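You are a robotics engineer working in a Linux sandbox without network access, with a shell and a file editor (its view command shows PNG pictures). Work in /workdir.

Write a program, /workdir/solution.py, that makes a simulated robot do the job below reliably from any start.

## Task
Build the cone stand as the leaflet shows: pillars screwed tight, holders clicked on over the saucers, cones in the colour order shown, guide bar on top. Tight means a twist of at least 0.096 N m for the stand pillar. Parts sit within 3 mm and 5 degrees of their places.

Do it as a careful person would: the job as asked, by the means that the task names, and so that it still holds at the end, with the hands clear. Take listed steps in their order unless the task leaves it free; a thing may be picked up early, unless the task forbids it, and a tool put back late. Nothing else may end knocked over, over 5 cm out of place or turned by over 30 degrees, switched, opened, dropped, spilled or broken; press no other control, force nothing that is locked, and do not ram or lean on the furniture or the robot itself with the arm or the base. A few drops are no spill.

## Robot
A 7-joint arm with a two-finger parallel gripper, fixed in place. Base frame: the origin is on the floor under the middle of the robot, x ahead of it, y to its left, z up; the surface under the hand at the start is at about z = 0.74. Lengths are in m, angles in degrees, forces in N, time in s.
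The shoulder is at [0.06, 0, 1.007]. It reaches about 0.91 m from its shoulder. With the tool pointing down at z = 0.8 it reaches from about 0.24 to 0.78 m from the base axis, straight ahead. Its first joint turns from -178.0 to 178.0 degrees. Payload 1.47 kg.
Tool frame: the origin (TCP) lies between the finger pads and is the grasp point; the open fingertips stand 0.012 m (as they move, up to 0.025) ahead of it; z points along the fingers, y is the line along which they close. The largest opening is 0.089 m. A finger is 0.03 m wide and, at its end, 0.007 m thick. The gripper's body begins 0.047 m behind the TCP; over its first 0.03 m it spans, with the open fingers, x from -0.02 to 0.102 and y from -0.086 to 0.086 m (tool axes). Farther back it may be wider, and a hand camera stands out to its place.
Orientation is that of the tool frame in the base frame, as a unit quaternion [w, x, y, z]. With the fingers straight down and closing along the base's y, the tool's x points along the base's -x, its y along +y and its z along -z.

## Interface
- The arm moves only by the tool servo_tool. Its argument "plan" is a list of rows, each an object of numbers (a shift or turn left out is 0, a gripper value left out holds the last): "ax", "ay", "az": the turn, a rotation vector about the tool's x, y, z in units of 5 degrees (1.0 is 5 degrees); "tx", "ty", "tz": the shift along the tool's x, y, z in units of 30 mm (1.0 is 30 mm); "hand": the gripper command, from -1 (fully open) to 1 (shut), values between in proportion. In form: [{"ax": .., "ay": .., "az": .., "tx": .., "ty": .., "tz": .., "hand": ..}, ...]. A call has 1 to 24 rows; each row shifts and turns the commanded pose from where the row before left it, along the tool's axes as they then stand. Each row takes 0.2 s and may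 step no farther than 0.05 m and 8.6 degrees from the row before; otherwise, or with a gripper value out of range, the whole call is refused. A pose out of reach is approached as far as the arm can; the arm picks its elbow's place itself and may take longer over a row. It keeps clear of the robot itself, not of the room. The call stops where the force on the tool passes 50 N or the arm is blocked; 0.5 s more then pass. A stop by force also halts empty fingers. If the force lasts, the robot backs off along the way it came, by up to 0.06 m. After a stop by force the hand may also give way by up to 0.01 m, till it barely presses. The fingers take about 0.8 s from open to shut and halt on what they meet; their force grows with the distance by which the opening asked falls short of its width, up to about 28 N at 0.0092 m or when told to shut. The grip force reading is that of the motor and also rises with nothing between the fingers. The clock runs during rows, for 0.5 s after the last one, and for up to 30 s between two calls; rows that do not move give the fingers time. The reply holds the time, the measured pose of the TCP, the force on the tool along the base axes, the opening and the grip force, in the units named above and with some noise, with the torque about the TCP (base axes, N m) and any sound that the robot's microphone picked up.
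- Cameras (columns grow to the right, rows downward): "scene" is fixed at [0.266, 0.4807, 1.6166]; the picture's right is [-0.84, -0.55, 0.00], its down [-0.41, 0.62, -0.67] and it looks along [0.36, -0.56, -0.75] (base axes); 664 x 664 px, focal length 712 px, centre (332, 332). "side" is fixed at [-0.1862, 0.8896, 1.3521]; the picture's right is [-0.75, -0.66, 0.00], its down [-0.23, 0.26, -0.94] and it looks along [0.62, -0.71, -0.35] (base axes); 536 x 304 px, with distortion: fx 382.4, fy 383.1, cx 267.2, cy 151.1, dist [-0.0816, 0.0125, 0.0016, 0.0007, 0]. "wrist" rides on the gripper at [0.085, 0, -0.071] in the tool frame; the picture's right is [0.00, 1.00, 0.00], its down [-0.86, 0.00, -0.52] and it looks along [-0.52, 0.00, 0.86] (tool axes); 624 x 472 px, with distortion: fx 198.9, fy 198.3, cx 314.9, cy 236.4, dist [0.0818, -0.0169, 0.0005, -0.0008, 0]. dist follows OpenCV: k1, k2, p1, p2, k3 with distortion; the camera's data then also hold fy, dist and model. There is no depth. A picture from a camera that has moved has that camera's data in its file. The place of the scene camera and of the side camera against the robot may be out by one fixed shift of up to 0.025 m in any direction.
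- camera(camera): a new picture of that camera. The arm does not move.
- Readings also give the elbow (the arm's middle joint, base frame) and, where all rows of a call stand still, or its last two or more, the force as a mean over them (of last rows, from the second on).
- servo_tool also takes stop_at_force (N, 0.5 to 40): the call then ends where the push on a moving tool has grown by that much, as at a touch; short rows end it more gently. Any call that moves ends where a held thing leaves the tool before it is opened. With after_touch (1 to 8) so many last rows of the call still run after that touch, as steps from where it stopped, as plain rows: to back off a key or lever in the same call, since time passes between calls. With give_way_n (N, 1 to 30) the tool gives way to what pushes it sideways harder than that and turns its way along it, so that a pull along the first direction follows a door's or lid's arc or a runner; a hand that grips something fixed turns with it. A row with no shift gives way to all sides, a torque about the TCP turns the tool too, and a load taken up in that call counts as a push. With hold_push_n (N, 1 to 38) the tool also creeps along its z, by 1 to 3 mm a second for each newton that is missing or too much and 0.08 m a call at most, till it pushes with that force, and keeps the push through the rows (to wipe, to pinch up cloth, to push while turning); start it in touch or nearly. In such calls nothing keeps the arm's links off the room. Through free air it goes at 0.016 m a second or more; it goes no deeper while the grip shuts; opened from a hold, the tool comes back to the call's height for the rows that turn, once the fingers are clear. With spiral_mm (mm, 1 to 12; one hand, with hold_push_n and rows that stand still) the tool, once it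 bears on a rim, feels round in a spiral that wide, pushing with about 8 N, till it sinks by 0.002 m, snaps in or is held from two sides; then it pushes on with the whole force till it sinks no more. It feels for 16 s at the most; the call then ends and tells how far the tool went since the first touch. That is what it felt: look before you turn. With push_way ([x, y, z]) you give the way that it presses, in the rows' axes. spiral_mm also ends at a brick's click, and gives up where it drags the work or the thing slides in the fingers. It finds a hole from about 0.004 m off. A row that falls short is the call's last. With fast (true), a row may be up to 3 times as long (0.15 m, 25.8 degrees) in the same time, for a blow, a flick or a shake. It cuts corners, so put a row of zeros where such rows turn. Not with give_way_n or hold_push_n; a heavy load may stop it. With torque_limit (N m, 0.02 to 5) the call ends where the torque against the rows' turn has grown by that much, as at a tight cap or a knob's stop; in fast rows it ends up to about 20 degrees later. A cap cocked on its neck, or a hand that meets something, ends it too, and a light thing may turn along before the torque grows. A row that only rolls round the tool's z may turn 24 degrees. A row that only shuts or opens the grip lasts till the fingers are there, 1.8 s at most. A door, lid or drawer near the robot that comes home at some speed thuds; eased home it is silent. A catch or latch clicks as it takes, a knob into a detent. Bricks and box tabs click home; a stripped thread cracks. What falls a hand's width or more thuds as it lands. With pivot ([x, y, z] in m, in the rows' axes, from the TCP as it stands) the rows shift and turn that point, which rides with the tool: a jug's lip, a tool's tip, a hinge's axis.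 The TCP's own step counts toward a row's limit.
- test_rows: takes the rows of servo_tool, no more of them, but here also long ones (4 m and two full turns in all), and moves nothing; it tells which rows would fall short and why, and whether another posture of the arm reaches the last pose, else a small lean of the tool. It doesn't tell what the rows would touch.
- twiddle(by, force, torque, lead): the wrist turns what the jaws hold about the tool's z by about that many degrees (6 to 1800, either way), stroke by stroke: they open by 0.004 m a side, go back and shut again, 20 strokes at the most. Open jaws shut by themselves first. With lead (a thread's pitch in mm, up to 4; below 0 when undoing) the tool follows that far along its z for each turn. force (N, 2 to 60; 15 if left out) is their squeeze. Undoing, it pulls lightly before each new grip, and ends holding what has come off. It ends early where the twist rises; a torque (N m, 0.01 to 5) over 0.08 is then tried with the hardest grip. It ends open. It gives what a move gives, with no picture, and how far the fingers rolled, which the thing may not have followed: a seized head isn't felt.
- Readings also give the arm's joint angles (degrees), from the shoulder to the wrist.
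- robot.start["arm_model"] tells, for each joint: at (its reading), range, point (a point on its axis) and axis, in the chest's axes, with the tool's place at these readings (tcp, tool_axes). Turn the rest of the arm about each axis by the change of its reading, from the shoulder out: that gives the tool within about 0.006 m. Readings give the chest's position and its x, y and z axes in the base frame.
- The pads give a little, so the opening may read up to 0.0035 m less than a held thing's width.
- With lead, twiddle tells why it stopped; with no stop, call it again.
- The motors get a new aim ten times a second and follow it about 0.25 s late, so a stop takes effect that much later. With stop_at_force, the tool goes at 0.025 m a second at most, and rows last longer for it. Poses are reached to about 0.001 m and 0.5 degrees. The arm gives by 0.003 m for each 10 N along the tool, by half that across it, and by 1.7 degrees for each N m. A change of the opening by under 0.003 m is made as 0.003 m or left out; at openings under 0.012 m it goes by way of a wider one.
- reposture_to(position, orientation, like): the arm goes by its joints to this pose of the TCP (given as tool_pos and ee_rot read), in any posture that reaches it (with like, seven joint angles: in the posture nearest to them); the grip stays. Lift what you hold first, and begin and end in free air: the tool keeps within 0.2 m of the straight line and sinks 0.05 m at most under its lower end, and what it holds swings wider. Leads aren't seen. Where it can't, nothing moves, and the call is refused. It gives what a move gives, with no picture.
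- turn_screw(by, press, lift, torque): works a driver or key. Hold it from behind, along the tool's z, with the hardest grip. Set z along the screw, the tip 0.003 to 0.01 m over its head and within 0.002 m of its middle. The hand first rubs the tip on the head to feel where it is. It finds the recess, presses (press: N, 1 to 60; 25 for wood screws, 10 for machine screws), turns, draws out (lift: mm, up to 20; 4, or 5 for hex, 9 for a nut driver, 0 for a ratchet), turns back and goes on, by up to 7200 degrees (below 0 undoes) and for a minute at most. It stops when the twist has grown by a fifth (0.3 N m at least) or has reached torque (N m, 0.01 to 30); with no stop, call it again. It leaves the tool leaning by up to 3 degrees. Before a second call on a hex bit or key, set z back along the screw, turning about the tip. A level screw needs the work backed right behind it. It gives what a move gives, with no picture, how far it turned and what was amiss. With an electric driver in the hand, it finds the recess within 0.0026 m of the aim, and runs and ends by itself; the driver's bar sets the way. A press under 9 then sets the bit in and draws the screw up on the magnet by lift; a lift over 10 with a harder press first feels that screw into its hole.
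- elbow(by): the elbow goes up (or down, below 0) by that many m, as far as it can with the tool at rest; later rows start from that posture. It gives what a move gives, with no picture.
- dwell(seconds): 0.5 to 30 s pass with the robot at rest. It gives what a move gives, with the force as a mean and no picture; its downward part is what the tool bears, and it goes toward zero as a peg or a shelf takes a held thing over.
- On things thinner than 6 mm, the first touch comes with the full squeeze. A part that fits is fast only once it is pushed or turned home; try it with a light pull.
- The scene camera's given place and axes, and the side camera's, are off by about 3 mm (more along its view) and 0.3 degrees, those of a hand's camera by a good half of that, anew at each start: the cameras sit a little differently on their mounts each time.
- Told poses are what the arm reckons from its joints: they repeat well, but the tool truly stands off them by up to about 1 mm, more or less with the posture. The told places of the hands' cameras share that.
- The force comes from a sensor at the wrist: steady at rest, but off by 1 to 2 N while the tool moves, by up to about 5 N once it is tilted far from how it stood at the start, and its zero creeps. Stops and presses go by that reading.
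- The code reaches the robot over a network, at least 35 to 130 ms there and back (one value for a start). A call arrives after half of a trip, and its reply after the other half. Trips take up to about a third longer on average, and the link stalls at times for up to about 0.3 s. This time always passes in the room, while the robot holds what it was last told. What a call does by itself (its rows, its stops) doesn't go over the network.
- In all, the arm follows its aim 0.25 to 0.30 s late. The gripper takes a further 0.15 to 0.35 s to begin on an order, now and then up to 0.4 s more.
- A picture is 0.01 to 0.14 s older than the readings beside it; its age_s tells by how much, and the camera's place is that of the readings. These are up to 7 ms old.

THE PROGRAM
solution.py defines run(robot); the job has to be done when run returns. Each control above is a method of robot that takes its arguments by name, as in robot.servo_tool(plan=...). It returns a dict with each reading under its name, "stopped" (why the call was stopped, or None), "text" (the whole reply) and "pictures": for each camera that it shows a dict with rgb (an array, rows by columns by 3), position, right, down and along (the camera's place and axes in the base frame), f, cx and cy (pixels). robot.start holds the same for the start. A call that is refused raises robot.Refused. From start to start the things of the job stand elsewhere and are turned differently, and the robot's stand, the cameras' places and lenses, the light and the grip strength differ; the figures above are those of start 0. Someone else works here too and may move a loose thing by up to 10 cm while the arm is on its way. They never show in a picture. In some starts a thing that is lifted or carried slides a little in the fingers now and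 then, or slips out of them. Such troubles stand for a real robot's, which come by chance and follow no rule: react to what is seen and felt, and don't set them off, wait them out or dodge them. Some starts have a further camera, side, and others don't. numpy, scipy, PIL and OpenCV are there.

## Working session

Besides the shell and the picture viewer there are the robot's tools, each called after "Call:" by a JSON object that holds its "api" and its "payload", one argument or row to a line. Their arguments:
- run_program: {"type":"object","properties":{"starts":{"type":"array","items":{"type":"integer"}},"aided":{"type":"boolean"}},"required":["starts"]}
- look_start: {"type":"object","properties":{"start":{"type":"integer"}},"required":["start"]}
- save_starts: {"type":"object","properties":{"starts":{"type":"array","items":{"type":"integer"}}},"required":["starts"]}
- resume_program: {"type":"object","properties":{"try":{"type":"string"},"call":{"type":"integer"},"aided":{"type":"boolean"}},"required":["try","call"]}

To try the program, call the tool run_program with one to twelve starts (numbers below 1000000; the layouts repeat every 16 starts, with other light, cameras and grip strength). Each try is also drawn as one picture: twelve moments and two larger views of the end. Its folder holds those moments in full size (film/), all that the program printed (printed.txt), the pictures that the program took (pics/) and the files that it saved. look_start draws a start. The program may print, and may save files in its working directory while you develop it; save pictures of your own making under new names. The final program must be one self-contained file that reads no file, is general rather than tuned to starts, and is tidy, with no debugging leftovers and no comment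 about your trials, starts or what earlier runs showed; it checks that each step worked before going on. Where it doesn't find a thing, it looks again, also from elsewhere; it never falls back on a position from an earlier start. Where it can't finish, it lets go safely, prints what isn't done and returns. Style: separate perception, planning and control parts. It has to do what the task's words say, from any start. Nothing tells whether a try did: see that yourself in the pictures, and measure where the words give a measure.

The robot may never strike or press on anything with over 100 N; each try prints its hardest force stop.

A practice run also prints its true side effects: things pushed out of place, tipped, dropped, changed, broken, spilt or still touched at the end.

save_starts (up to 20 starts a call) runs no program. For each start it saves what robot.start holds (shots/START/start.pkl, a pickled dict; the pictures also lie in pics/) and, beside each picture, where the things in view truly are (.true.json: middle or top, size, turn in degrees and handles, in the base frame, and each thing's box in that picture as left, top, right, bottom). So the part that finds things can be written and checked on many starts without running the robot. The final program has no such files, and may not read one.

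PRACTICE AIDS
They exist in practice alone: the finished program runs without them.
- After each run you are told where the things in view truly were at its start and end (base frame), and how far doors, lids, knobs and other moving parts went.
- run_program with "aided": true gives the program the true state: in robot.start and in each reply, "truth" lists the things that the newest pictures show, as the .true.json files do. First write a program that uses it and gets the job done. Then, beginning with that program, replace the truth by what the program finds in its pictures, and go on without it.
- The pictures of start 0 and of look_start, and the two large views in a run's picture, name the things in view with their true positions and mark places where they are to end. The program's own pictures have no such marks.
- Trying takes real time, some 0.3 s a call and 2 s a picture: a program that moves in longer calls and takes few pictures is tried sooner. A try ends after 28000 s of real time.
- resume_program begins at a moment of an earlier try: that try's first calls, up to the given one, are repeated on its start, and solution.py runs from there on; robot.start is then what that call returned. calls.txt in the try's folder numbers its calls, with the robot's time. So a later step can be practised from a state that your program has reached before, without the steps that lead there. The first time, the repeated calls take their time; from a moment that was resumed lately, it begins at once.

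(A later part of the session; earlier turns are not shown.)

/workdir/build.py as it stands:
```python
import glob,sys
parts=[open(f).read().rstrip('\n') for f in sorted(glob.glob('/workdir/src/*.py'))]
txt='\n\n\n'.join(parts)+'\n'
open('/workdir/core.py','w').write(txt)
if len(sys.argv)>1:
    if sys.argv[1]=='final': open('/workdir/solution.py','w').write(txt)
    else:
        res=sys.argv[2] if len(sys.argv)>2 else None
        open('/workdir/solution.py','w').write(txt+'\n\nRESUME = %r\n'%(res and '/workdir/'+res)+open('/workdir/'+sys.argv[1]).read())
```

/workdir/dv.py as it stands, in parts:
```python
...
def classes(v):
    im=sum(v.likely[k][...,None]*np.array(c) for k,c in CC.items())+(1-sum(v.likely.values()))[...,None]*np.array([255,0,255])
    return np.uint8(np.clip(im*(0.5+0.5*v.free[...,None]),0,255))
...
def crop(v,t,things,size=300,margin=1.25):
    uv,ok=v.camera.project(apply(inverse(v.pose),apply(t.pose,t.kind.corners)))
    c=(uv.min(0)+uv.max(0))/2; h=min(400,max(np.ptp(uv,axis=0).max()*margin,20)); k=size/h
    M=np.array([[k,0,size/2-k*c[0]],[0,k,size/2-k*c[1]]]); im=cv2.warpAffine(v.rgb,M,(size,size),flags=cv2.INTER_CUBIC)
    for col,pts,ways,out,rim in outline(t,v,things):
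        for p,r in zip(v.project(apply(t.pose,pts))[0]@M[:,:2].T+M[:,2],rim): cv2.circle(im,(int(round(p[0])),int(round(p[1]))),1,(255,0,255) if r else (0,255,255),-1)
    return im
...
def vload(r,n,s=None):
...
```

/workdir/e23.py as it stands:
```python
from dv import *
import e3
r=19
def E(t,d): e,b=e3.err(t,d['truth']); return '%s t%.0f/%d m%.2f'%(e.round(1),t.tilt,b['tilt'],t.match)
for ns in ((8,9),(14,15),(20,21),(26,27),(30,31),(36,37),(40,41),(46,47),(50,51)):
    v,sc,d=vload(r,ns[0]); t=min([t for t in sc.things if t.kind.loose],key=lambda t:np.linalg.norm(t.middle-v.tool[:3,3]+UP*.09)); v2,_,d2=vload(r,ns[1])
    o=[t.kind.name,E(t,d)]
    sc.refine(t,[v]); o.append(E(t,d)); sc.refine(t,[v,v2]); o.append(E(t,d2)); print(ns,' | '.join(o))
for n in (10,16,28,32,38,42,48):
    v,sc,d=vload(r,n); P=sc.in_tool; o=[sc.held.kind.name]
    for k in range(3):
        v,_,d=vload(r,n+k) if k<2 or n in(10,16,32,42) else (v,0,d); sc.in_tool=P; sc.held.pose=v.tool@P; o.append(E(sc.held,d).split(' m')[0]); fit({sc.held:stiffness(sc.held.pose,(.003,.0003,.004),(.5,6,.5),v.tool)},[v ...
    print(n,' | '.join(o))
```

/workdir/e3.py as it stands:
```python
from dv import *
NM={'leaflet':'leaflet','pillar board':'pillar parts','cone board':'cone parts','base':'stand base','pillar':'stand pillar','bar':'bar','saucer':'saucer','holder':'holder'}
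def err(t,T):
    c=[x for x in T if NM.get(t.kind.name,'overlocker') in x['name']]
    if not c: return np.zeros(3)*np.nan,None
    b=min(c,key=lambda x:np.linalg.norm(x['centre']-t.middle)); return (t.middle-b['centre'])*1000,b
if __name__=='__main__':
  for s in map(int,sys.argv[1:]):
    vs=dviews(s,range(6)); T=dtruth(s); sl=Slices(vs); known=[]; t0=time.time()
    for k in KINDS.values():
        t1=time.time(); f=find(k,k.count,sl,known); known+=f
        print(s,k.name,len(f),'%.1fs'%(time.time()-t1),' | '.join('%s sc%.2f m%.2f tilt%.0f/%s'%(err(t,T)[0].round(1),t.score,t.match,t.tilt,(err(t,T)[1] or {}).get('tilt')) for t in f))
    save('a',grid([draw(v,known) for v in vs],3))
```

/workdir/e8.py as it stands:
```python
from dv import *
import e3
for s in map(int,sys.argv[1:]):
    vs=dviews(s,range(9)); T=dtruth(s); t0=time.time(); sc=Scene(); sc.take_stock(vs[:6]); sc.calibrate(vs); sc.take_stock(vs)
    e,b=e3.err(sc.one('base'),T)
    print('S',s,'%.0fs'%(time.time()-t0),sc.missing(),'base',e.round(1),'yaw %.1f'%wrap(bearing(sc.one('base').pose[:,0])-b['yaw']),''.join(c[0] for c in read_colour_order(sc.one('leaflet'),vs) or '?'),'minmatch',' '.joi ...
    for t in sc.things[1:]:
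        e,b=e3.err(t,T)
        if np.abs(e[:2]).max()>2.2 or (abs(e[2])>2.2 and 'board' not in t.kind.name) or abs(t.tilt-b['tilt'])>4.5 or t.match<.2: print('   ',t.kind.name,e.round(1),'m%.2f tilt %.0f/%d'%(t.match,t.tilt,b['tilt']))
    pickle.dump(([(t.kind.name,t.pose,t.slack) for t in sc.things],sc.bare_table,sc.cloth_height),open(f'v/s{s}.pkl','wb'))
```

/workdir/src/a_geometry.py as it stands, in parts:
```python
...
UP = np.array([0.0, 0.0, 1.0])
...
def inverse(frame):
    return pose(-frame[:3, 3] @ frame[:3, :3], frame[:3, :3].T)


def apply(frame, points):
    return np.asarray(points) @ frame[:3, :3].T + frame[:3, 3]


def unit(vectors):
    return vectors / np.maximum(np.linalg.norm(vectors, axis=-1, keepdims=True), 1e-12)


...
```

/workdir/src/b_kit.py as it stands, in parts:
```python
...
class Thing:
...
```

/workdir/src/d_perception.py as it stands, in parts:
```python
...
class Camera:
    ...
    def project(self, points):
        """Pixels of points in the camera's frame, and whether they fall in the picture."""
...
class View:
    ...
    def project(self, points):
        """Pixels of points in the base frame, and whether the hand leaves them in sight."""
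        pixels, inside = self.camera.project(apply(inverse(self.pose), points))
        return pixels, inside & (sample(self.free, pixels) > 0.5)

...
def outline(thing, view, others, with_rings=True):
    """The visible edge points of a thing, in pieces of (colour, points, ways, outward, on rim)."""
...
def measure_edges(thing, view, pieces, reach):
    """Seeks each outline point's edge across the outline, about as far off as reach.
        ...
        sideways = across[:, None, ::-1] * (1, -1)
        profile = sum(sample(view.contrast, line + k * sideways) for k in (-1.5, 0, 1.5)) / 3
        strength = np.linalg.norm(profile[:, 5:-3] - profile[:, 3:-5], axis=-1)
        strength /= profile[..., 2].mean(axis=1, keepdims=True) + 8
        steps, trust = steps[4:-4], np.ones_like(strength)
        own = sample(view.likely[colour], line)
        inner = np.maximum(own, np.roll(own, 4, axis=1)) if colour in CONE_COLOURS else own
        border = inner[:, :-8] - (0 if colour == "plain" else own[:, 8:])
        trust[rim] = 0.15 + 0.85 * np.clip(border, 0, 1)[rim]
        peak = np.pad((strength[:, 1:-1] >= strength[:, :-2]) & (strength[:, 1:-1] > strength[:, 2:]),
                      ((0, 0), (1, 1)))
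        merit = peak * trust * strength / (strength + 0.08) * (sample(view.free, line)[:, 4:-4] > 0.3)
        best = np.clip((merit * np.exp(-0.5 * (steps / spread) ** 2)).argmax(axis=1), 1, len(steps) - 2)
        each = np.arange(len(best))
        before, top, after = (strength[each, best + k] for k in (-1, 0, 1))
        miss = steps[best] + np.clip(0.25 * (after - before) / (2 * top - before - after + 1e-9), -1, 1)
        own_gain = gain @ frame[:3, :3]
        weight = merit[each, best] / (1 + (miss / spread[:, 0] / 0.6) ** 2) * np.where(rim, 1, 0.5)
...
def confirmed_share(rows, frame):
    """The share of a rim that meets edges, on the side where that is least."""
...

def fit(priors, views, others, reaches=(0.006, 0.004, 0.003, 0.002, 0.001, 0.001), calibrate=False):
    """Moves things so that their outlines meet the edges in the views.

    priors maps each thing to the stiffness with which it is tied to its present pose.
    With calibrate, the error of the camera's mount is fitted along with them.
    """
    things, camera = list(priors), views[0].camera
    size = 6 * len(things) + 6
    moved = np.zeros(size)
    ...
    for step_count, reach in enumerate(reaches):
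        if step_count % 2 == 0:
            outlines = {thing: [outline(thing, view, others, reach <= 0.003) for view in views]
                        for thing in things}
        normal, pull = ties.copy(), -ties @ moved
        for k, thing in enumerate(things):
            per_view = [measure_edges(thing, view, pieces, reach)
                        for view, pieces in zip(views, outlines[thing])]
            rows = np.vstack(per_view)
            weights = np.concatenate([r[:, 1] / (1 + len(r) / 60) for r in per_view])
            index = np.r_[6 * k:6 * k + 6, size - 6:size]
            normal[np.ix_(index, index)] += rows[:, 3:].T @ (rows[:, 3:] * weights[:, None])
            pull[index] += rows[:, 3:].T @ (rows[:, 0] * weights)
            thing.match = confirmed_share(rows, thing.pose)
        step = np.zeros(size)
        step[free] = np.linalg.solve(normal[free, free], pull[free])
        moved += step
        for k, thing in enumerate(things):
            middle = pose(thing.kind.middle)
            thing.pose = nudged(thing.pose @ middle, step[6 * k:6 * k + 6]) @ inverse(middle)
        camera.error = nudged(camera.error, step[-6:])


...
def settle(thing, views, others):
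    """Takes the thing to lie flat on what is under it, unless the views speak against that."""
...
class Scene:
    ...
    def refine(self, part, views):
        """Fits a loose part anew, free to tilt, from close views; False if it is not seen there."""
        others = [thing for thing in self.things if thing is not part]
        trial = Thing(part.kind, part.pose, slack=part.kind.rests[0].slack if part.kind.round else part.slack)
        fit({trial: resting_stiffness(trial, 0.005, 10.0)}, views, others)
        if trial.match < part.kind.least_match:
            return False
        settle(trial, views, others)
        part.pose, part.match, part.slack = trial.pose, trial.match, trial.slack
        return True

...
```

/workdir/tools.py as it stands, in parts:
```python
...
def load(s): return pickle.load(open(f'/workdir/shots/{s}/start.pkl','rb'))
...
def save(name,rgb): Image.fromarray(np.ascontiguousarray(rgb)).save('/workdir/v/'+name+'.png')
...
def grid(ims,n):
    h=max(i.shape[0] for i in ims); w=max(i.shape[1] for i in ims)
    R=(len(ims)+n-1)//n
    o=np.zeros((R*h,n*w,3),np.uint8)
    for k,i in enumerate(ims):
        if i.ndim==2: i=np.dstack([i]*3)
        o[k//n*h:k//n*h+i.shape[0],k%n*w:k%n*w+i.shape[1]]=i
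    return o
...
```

```bash
cd /workdir; cat > e24.py <<'E'
from dv import *
def show(v,t,things,size=380,reach=.002):
    im=crop(v,t,[],size,1.6)*0; uv,ok=v.camera.project(apply(inverse(v.pose),apply(t.pose,t.kind.corners)))
    c=(uv.min(0)+uv.max(0))/2; h=min(400,max(np.ptp(uv,axis=0).max()*1.6,20)); k=size/h
    M=np.array([[k,0,size/2-k*c[0]],[0,k,size/2-k*c[1]]]); im=cv2.warpAffine(v.rgb,M,(size,size),flags=cv2.INTER_CUBIC); im=np.uint8(255*(im/255.)**.7)
    cl=cv2.warpAffine(classes(v),M,(size,size),flags=cv2.INTER_NEAREST)
    for pc in outline(t,v,things):
        R=measure_edges(t,v,[pc],reach); P=v.project(apply(t.pose,pc[1]))[0]; Q=v.project(apply(t.pose,pc[1]+1e-4*unit(R[:,3:6]))) [0]
        for p,q,r in zip(P,Q,R):
            a=p@M[:,:2].T+M[:,2]; b=(p+unit(q-p)*r[0])@M[:,:2].T+M[:,2]; col=(255,0,0) if r[1]<.1 else (255,255,0) if r[1]<.25 else (0,255,0)
            cv2.line(im,tuple(np.int32(a.round()).tolist()),tuple(np.int32(b.round()).tolist()),col,2)
    return im,cl
if __name__=='__main__':
  r=sys.argv[1].split(':'); ims=[]
  for n in map(int,sys.argv[2:]):
    v,sc,d=vload(int(r[0]),n,r[1] if len(r)>1 else None)
    t=sc.held or min([t for t in sc.things if t.kind.loose],key=lambda t:np.linalg.norm(t.middle-v.tool[:3,3]+UP*.05))
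    ims+=show(v,t,sc.things)
  save('a',grid(ims,4))
E
python e24.py 19 16 10 21 51 38 32
```

```text
(no output)
```

View /workdir/v/a.png

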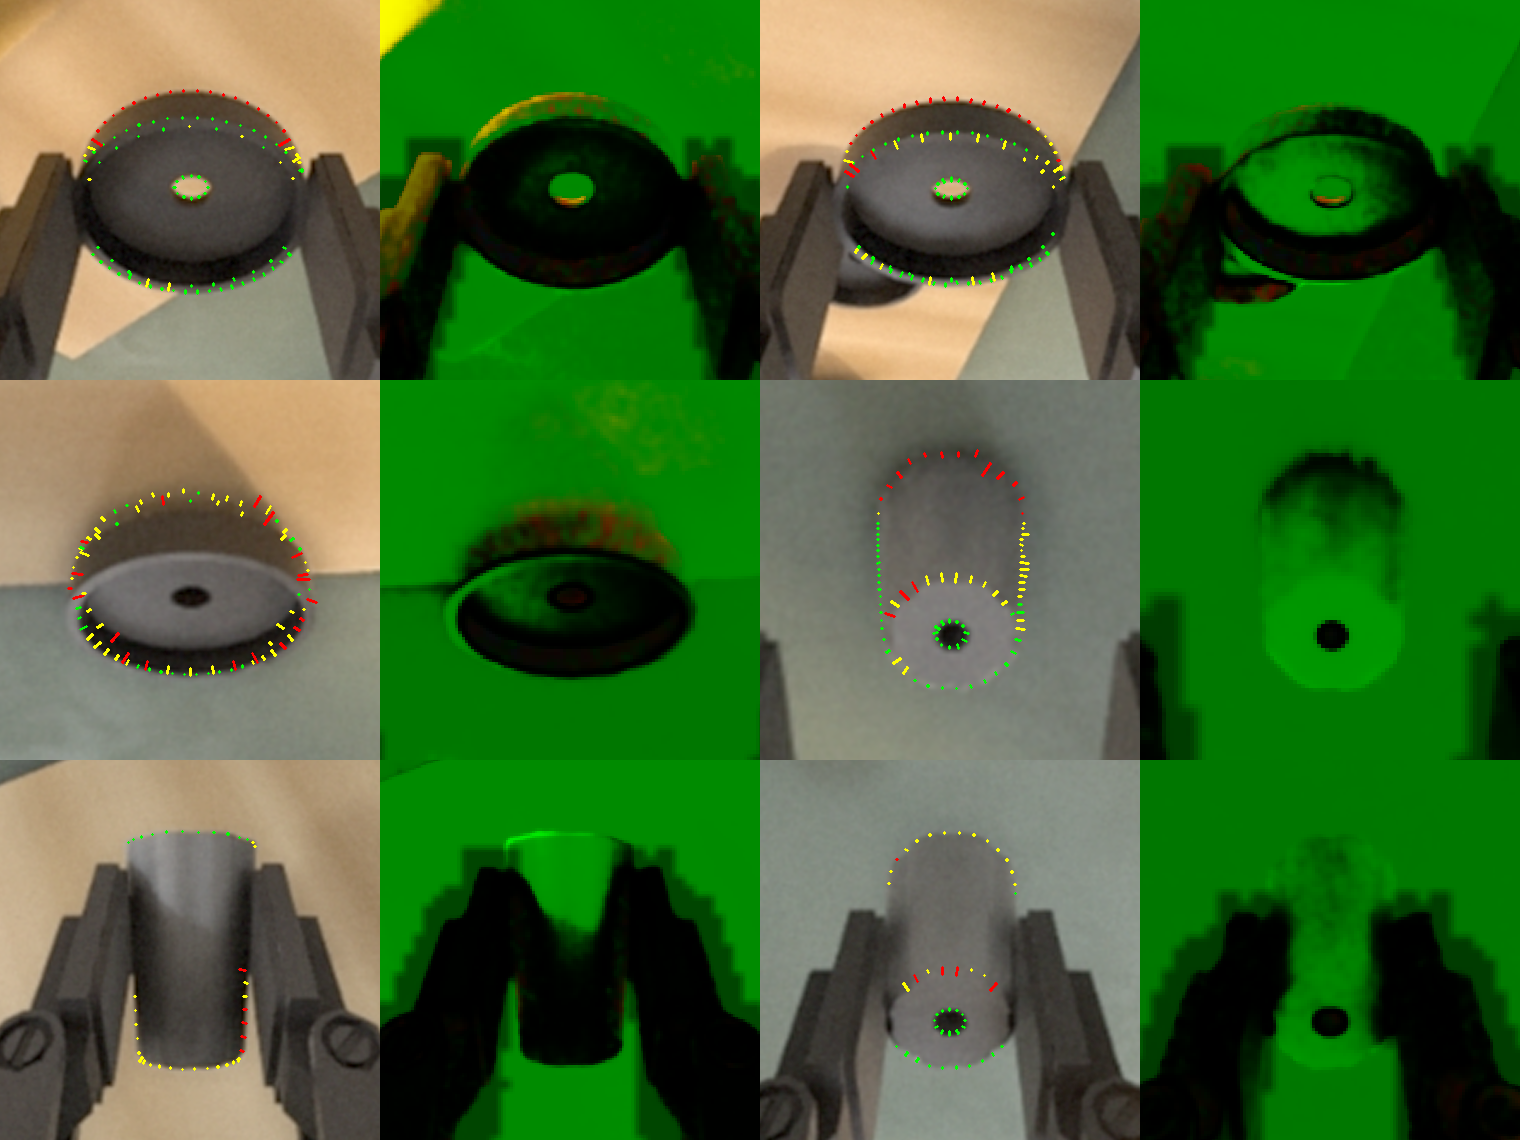

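```bash
cd /workdir; sed -i 's/(1-sum(v.likely.values()))/(1-sum(v.likely[k] for k in CC))/' dv.py; python - <<'E'
p='/workdir/src/d_perception.py'; s=open(p).read()
s=s.replace("""        trust[rim] = 0.15 + 0.85 * np.clip(border, 0, 1)[rim]
""","""        if colour == "black":  # it mirrors the colours round it, but stays darker than they are
            border = np.maximum(border, np.log((profile[:, 8:, 2] + 8) / (profile[:, :-8, 2] + 8)) - 0.2)
        trust[rim] = 0.15 + 0.85 * np.clip(border, 0, 1)[rim]
""")
a=s.index("            rows = np.vstack(per_view)"); b=s.index("        step = np.zeros(size)")
s=s[:a]+"""            index = np.r_[6 * k:6 * k + 6, size - 6:size]
            for rows in per_view:
                more_normal, more_pull = normal_equations(rows)
                normal[np.ix_(index, index)] += more_normal
                pull[index] += more_pull
            thing.match = confirmed_share(np.vstack(per_view), thing.pose)
"""+s[b:]
s=s.replace('''def fit(priors''','''def normal_equations(rows):
    """Least squares for one view's rows, allowing that blur swells or shrinks the whole rim."""
    weights = rows[:, 1] / (1 + len(rows) / 60)
    columns = np.c_[rows[:, 3:], rows[:, 0], rows[:, 2] > 0]
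    sums = columns.T @ (columns * weights[:, None])
    sums -= np.outer(sums[-1], sums[-1]) / (sums[-1, -1] + 1.5)
    return sums[:12, :12], sums[:12, 12]


def fit(priors''')
s=s.replace("""        trial = Thing(part.kind, part.pose, slack=part.kind.rests[0].slack if part.kind.round else part.slack)
""","""        trial = Thing(part.kind, part.pose, slack=np.minimum(part.slack, (0.0015, 3.0)))
""").replace("""        settle(trial, views, others)
        part.pose, part.match, part.slack = trial.pose, trial.match, trial.slack""","""        part.pose, part.match = trial.pose, trial.match""")
open(p,'w').write(s)
E
python e23.py; (python e8.py 0 1 2 3 4 5 6 7 > a.log 2>&1 &  sleep 2; python e8.py 8 9 10 11 12 13 14 15 > b.log 2>&1; wait); cat a.log b.log | cut -c1-200
```

```text
(8, 9) saucer | [0.4 0.7 0.1] t0/0 m0.00 | [0.2 0.4 0.1] t0/0 m0.56 | [0.  0.5 0.2] t0/0 m0.48
(14, 15) saucer | [0.3 0.4 0. ] t0/0 m0.00 | [0.2 0.2 0. ] t0/0 m0.52 | [-0.   0.3  0.1] t0/0 m0.49
(20, 21) saucer | [ 1.1  0.1 -0.9] t18/17 m0.00 | [ 0.8  0.  -0.8] t19/17 m0.25 | [0.7 0.1 0.2] t18/17 m0.22
(26, 27) holder | [ 0.1 -0.5 -0.2] t96/96 m0.00 | [ 0.5 -0.6 -0.2] t96/96 m0.20 | [ 0.5 -0.8 -0.2] t96/96 m0.20
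(30, 31) holder | [-0.8 -0.1  0. ] t0/0 m0.00 | [-1.1  0.4  0. ] t0/0 m0.23 | [-1.1  0.5  0. ] t0/0 m0.19
(36, 37) holder | [ 0.4  0.6 -0.2] t96/96 m0.00 | [-0.  -0.2 -0.2] t96/96 m0.20 | [-0.4  0.1 -0.2] t96/96 m0.23
(40, 41) holder | [-0.8 -0.9  0. ] t0/0 m0.00 | [-0.8 -0.5  0. ] t0/0 m0.18 | [-0.8 -0.5  0. ] t0/0 m0.18
(46, 47) holder | [-0.3 -0.2 -0.1] t96/96 m0.00 | [ 0.2 -0.4 -0.1] t96/96 m0.23 | [ 0.4 -0.4 -0.1] t96/96 m0.22
(50, 51) holder | [0.2 0.9 0. ] t0/0 m0.00 | [-0.5  0.9 -0. ] t0/0 m0.20 | [-0.5  0.9 -0. ] t0/0 m0.20
10 saucer | [ 0.2 -0.   0.1] t0/0 > [ 0.5 -0.1  0.9] t0/0 m0.28 | [-0.3 -0.2 -0.2] t0/0 > [ 1.6 -2.5 -0.2] t11/0 m0.12 | [ 0.2  0.5 -0.2] t0/0 > [ 1.4 -1.   0.3] t6/0 m0.15
16 saucer | [-0.3 -0.2  0.1] t0/0 > [1.6 1.7 0.1] t10/0 m0.15 | [0.1 0.7 0.3] t0/1 > [ 1.8 -1.3 -0.2] t9/1 m0.14 | [ 0.1 -0.2  0.4] t0/1 > [ 1.9 -2.2 -0. ] t9/1 m0.13
28 holder | [ 0.1 -0.5 -0.3] t96/96 > [ 0.6 -1.7  0. ] t97/96 m0.24 | [ 0.  -0.6 -1.2] t2/2 > [ 0.  -0.5 -2.4] t1/2 m0.17 | [ 0.  -0.6 -1.2] t2/2 > [ 0.  -0.5 -2.4] t1/2 m0.17
32 holder | [-0.1 -0.1  0.2] t0/0 > [-0.5  0.4 -1.1] t3/0 m0.24 | [ 0.2  0.1 -0.6] t1/1 > [-0.1 -0.2 -1.8] t2/1 m0.23 | [-0.1 -0.4  0.4] t4/4 > [-0.6 -0.8 -0.8] t2/4 m0.21
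38 holder | [-0.5 -0.7 -0.9] t96/96 > [-0.3 -0.5 -1.3] t96/96 m0.13 | [-0.4 -0.4  0.8] t0/0 > [-1.  -0.8  0.4] t1/0 m0.16 | [-0.4 -0.4  0.8] t0/0 > [-1.  -0.8  0.4] t1/0 m0.16
42 holder | [-0.1  0.2  0.2] t0/0 > [-0.7  0.8 -0.7] t3/0 m0.25 | [ 0.3 -0.3  0.2] t4/4 > [-0.7  0.1 -0.8] t1/4 m0.31 | [ 0.2  0.  -0.5] t5/5 > [-0.7  0.4 -1.4] t2/5 m0.28
48 holder | [0.6 0.2 0.4] t96/96 > [ 1.9 -1.   0.7] t97/96 m0.24 | [-0.3 -0.1  0.2] t2/2 > [-0.3 -0.2 -1.2] t0/2 m0.13 | [-0.3 -0.1  0.2] t2/2 > [-0.3 -0.2 -1.2] t0/2 m0.13
S 0 17s [] base [ 0.1  0.  -0.1] yaw -0.2 rty minmatch lea0.28 boa0.23 bar0.42 sau0.35 hol0.21  co0.38 pil0.28
S 1 15s [] base [-0.3  0.7 -0.1] yaw -0.0 rty minmatch lea0.39 boa0.30 bar0.38 sau0.45 hol0.24  co0.35 pil0.25
S 2 16s [] base [ 1.3  0.7 -0.1] yaw -0.3 rty minmatch lea0.42 boa0.39 bar0.50 sau0.54 hol0.27  co0.41 pil0.33
S 3 17s [] base [-0.4 -0.2 -0.1] yaw 0.1 rty minmatch lea0.42 boa0.41 bar0.45 sau0.62 hol0.28  co0.41 pil0.24
S 4 16s [] base [-0.7 -0.2 -0.1] yaw 0.4 rty minmatch lea0.25 boa0.43 bar0.43 sau0.42 hol0.29  co0.24 pil0.29
    saucer [ 0.1  1.7 -2.2] m0.42 tilt 7/16
S 5 15s [] base [ 0.5 -0.5 -0.1] yaw -0.3 rty minmatch lea0.40 boa0.40 bar0.42 sau0.39 hol0.29  co0.42 pil0.34
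    saucer [ 1.5 -0.5 -1.4] m0.39 tilt 9/16
S 6 15s [] base [ 0.1 -0.4 -0.1] yaw -0.2 rty minmatch lea0.37 boa0.42 bar0.42 sau0.55 hol0.27  co0.30 pil0.27
S 7 15s [] base [-0.3 -1.3 -0.1] yaw 0.2 rty minmatch lea0.24 boa0.33 bar0.38 sau0.53 hol0.24  co0.34 pil0.25
    yellow cone [-0.6 -0.7  2.2] m0.35 tilt 81/76
S 8 16s [] base [ 0.2  0.  -0.1] yaw -0.2 rty minmatch lea0.45 boa0.43 bar0.45 sau0.44 hol0.29  co0.34 pil0.34
S 9 15s [] base [ 0.4  1.2 -0.1] yaw -0.5 rty minmatch lea0.29 boa0.39 bar0.42 sau0.42 hol0.27  co0.34 pil0.26
S 10 16s [] base [-0.8  0.6 -0.1] yaw 0.0 rty minmatch lea0.26 boa0.47 bar0.47 sau0.49 hol0.29  co0.42 pil0.31
S 11 16s [] base [-0.3 -0.3 -0.1] yaw 0.1 rty minmatch lea0.26 boa0.46 bar0.48 sau0.58 hol0.29  co0.48 pil0.30
S 12 16s [] base [ 0.6 -0.5 -0.1] yaw 0.2 rty minmatch lea0.40 boa0.48 bar0.50 sau0.53 hol0.30  co0.52 pil0.36
S 13 15s [] base [-0.7  1.1 -0.1] yaw -0.1 rty minmatch lea0.42 boa0.38 bar0.33 sau0.38 hol0.28  co0.38 pil0.26
S 14 15s [] base [-0.1 -0.3 -0.2] yaw 0.2 rty minmatch lea0.34 boa0.45 bar0.45 sau0.50 hol0.25  co0.46 pil0.34
S 15 15s [] base [-0.5 -0.9 -0.1] yaw 0.1 rty minmatch lea0.41 boa0.35 bar0.41 sau0.49 hol0.28  co0.31 pil0.28
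    yellow cone [ 0.8  1.7 -4.2] m0.31 tilt 96/89
```

```bash
cd /workdir; python - <<'E'
import pickle
d=pickle.load(open('runs/019_start0/v013.pkl','rb'))
for t in d['truth']:
    if 'pillar' in t['name'] or 'base' in t['name']: print(t)
E
grep -n "^class Scene" src/d_perception.py; sed -n '/^def confirmed_share/,/^def in_sight/p' src/d_perception.py
```

```text
{'name': 'cone stand base', 'centre': [0.646, -0.1, 0.774], 'size': [0.3, 0.11, 0.068], 'yaw': -96.0, 'tilt': 0, 'foot_top_z': [0.74, 0.808]}
{'name': 'stand pillar', 'centre': [0.665, 0.026, 0.846], 'size': [0.017, 0.02, 0.18], 'yaw': -75.0, 'tilt': 0, 'foot_top_z': [0.756, 0.936]}
{'name': 'stand pillar', 'centre': [0.637, -0.228, 0.846], 'size': [0.017, 0.02, 0.18], 'yaw': 77.0, 'tilt': 0, 'foot_top_z': [0.756, 0.936]}
{'name': 'pillar parts board', 'centre': [0.617, -0.38, 0.749], 'size': [0.21, 0.3, 0.018], 'yaw': -90.0, 'tilt': 0, 'foot_top_z': [0.74, 0.758]}
467:class Scene:
def confirmed_share(rows, frame):
    """The share of a rim that meets edges, on the side where that is least."""
    rows = rows[rows[:, 2] > 0]
    overall = rows[:, 1].sum() / (rows[:, 2].sum() + 10)
    facing = unit(rows[:, 3:6] @ frame[:2, :3].T)
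    sides = np.maximum(facing @ np.transpose(lathe((1, 0), sides=8))[:2], 0) ** 4
    weakest = ((rows[:, 1] @ sides + 3 * overall) / (rows[:, 2] @ sides + 3)).min()
    return np.sqrt(overall * weakest)


def normal_equations(rows):
    """Least squares for one view's rows, allowing that blur swells or shrinks the whole rim."""
    weights = rows[:, 1] / (1 + len(rows) / 60)
    columns = np.c_[rows[:, 3:], rows[:, 0], rows[:, 2] > 0]
    sums = columns.T @ (columns * weights[:, None])
    sums -= np.outer(sums[-1], sums[-1]) / (sums[-1, -1] + 1.5)
    return sums[:12, :12], sums[:12, 12]


def fit(priors, views, others, reaches=(0.006, 0.004, 0.003, 0.002, 0.001, 0.001), calibrate=False):
    """Moves things so that their outlines meet the edges in the views.

    priors maps each thing to the stiffness with which it is tied to its present pose.
    With calibrate, the error of the camera's mount is fitted along with them.
    """
    things, camera = list(priors), views[0].camera
    size = 6 * len(things) + 6
    moved = np.zeros(size)
    moved[-6:] = *camera.error[:3, 3], *rotation_between(np.eye(4), camera.error)
    ties = np.zeros((size, size))
    for k, thing in enumerate(things):
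        ties[6 * k:6 * k + 6, 6 * k:6 * k + 6] = priors[thing]
    ties[-6:, -6:] = stiffness(np.eye(4), [0.003] * 3, [0.2] * 3)
    free = slice(0, size if calibrate else size - 6)
    for step_count, reach in enumerate(reaches):
        if step_count % 2 == 0:
            outlines = {thing: [outline(thing, view, others, reach <= 0.003) for view in views]
                        for thing in things}
        normal, pull = ties.copy(), -ties @ moved
        for k, thing in enumerate(things):
            per_view = [measure_edges(thing, view, pieces, reach)
                        for view, pieces in zip(views, outlines[thing])]
            index = np.r_[6 * k:6 * k + 6, size - 6:size]
            for rows in per_view:
                more_normal, more_pull = normal_equations(rows)
                normal[np.ix_(index, index)] += more_normal
                pull[index] += more_pull
            thing.match = confirmed_share(np.vstack(per_view), thing.pose)
        step = np.zeros(size)
        step[free] = np.linalg.solve(normal[free, free], pull[free])
        moved += step
        for k, thing in enumerate(things):
            middle = pose(thing.kind.middle)
            thing.pose = nudged(thing.pose @ middle, step[6 * k:6 * k + 6]) @ inverse(middle)
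        camera.error = nudged(camera.error, step[-6:])


def in_sight(thing, view):
```

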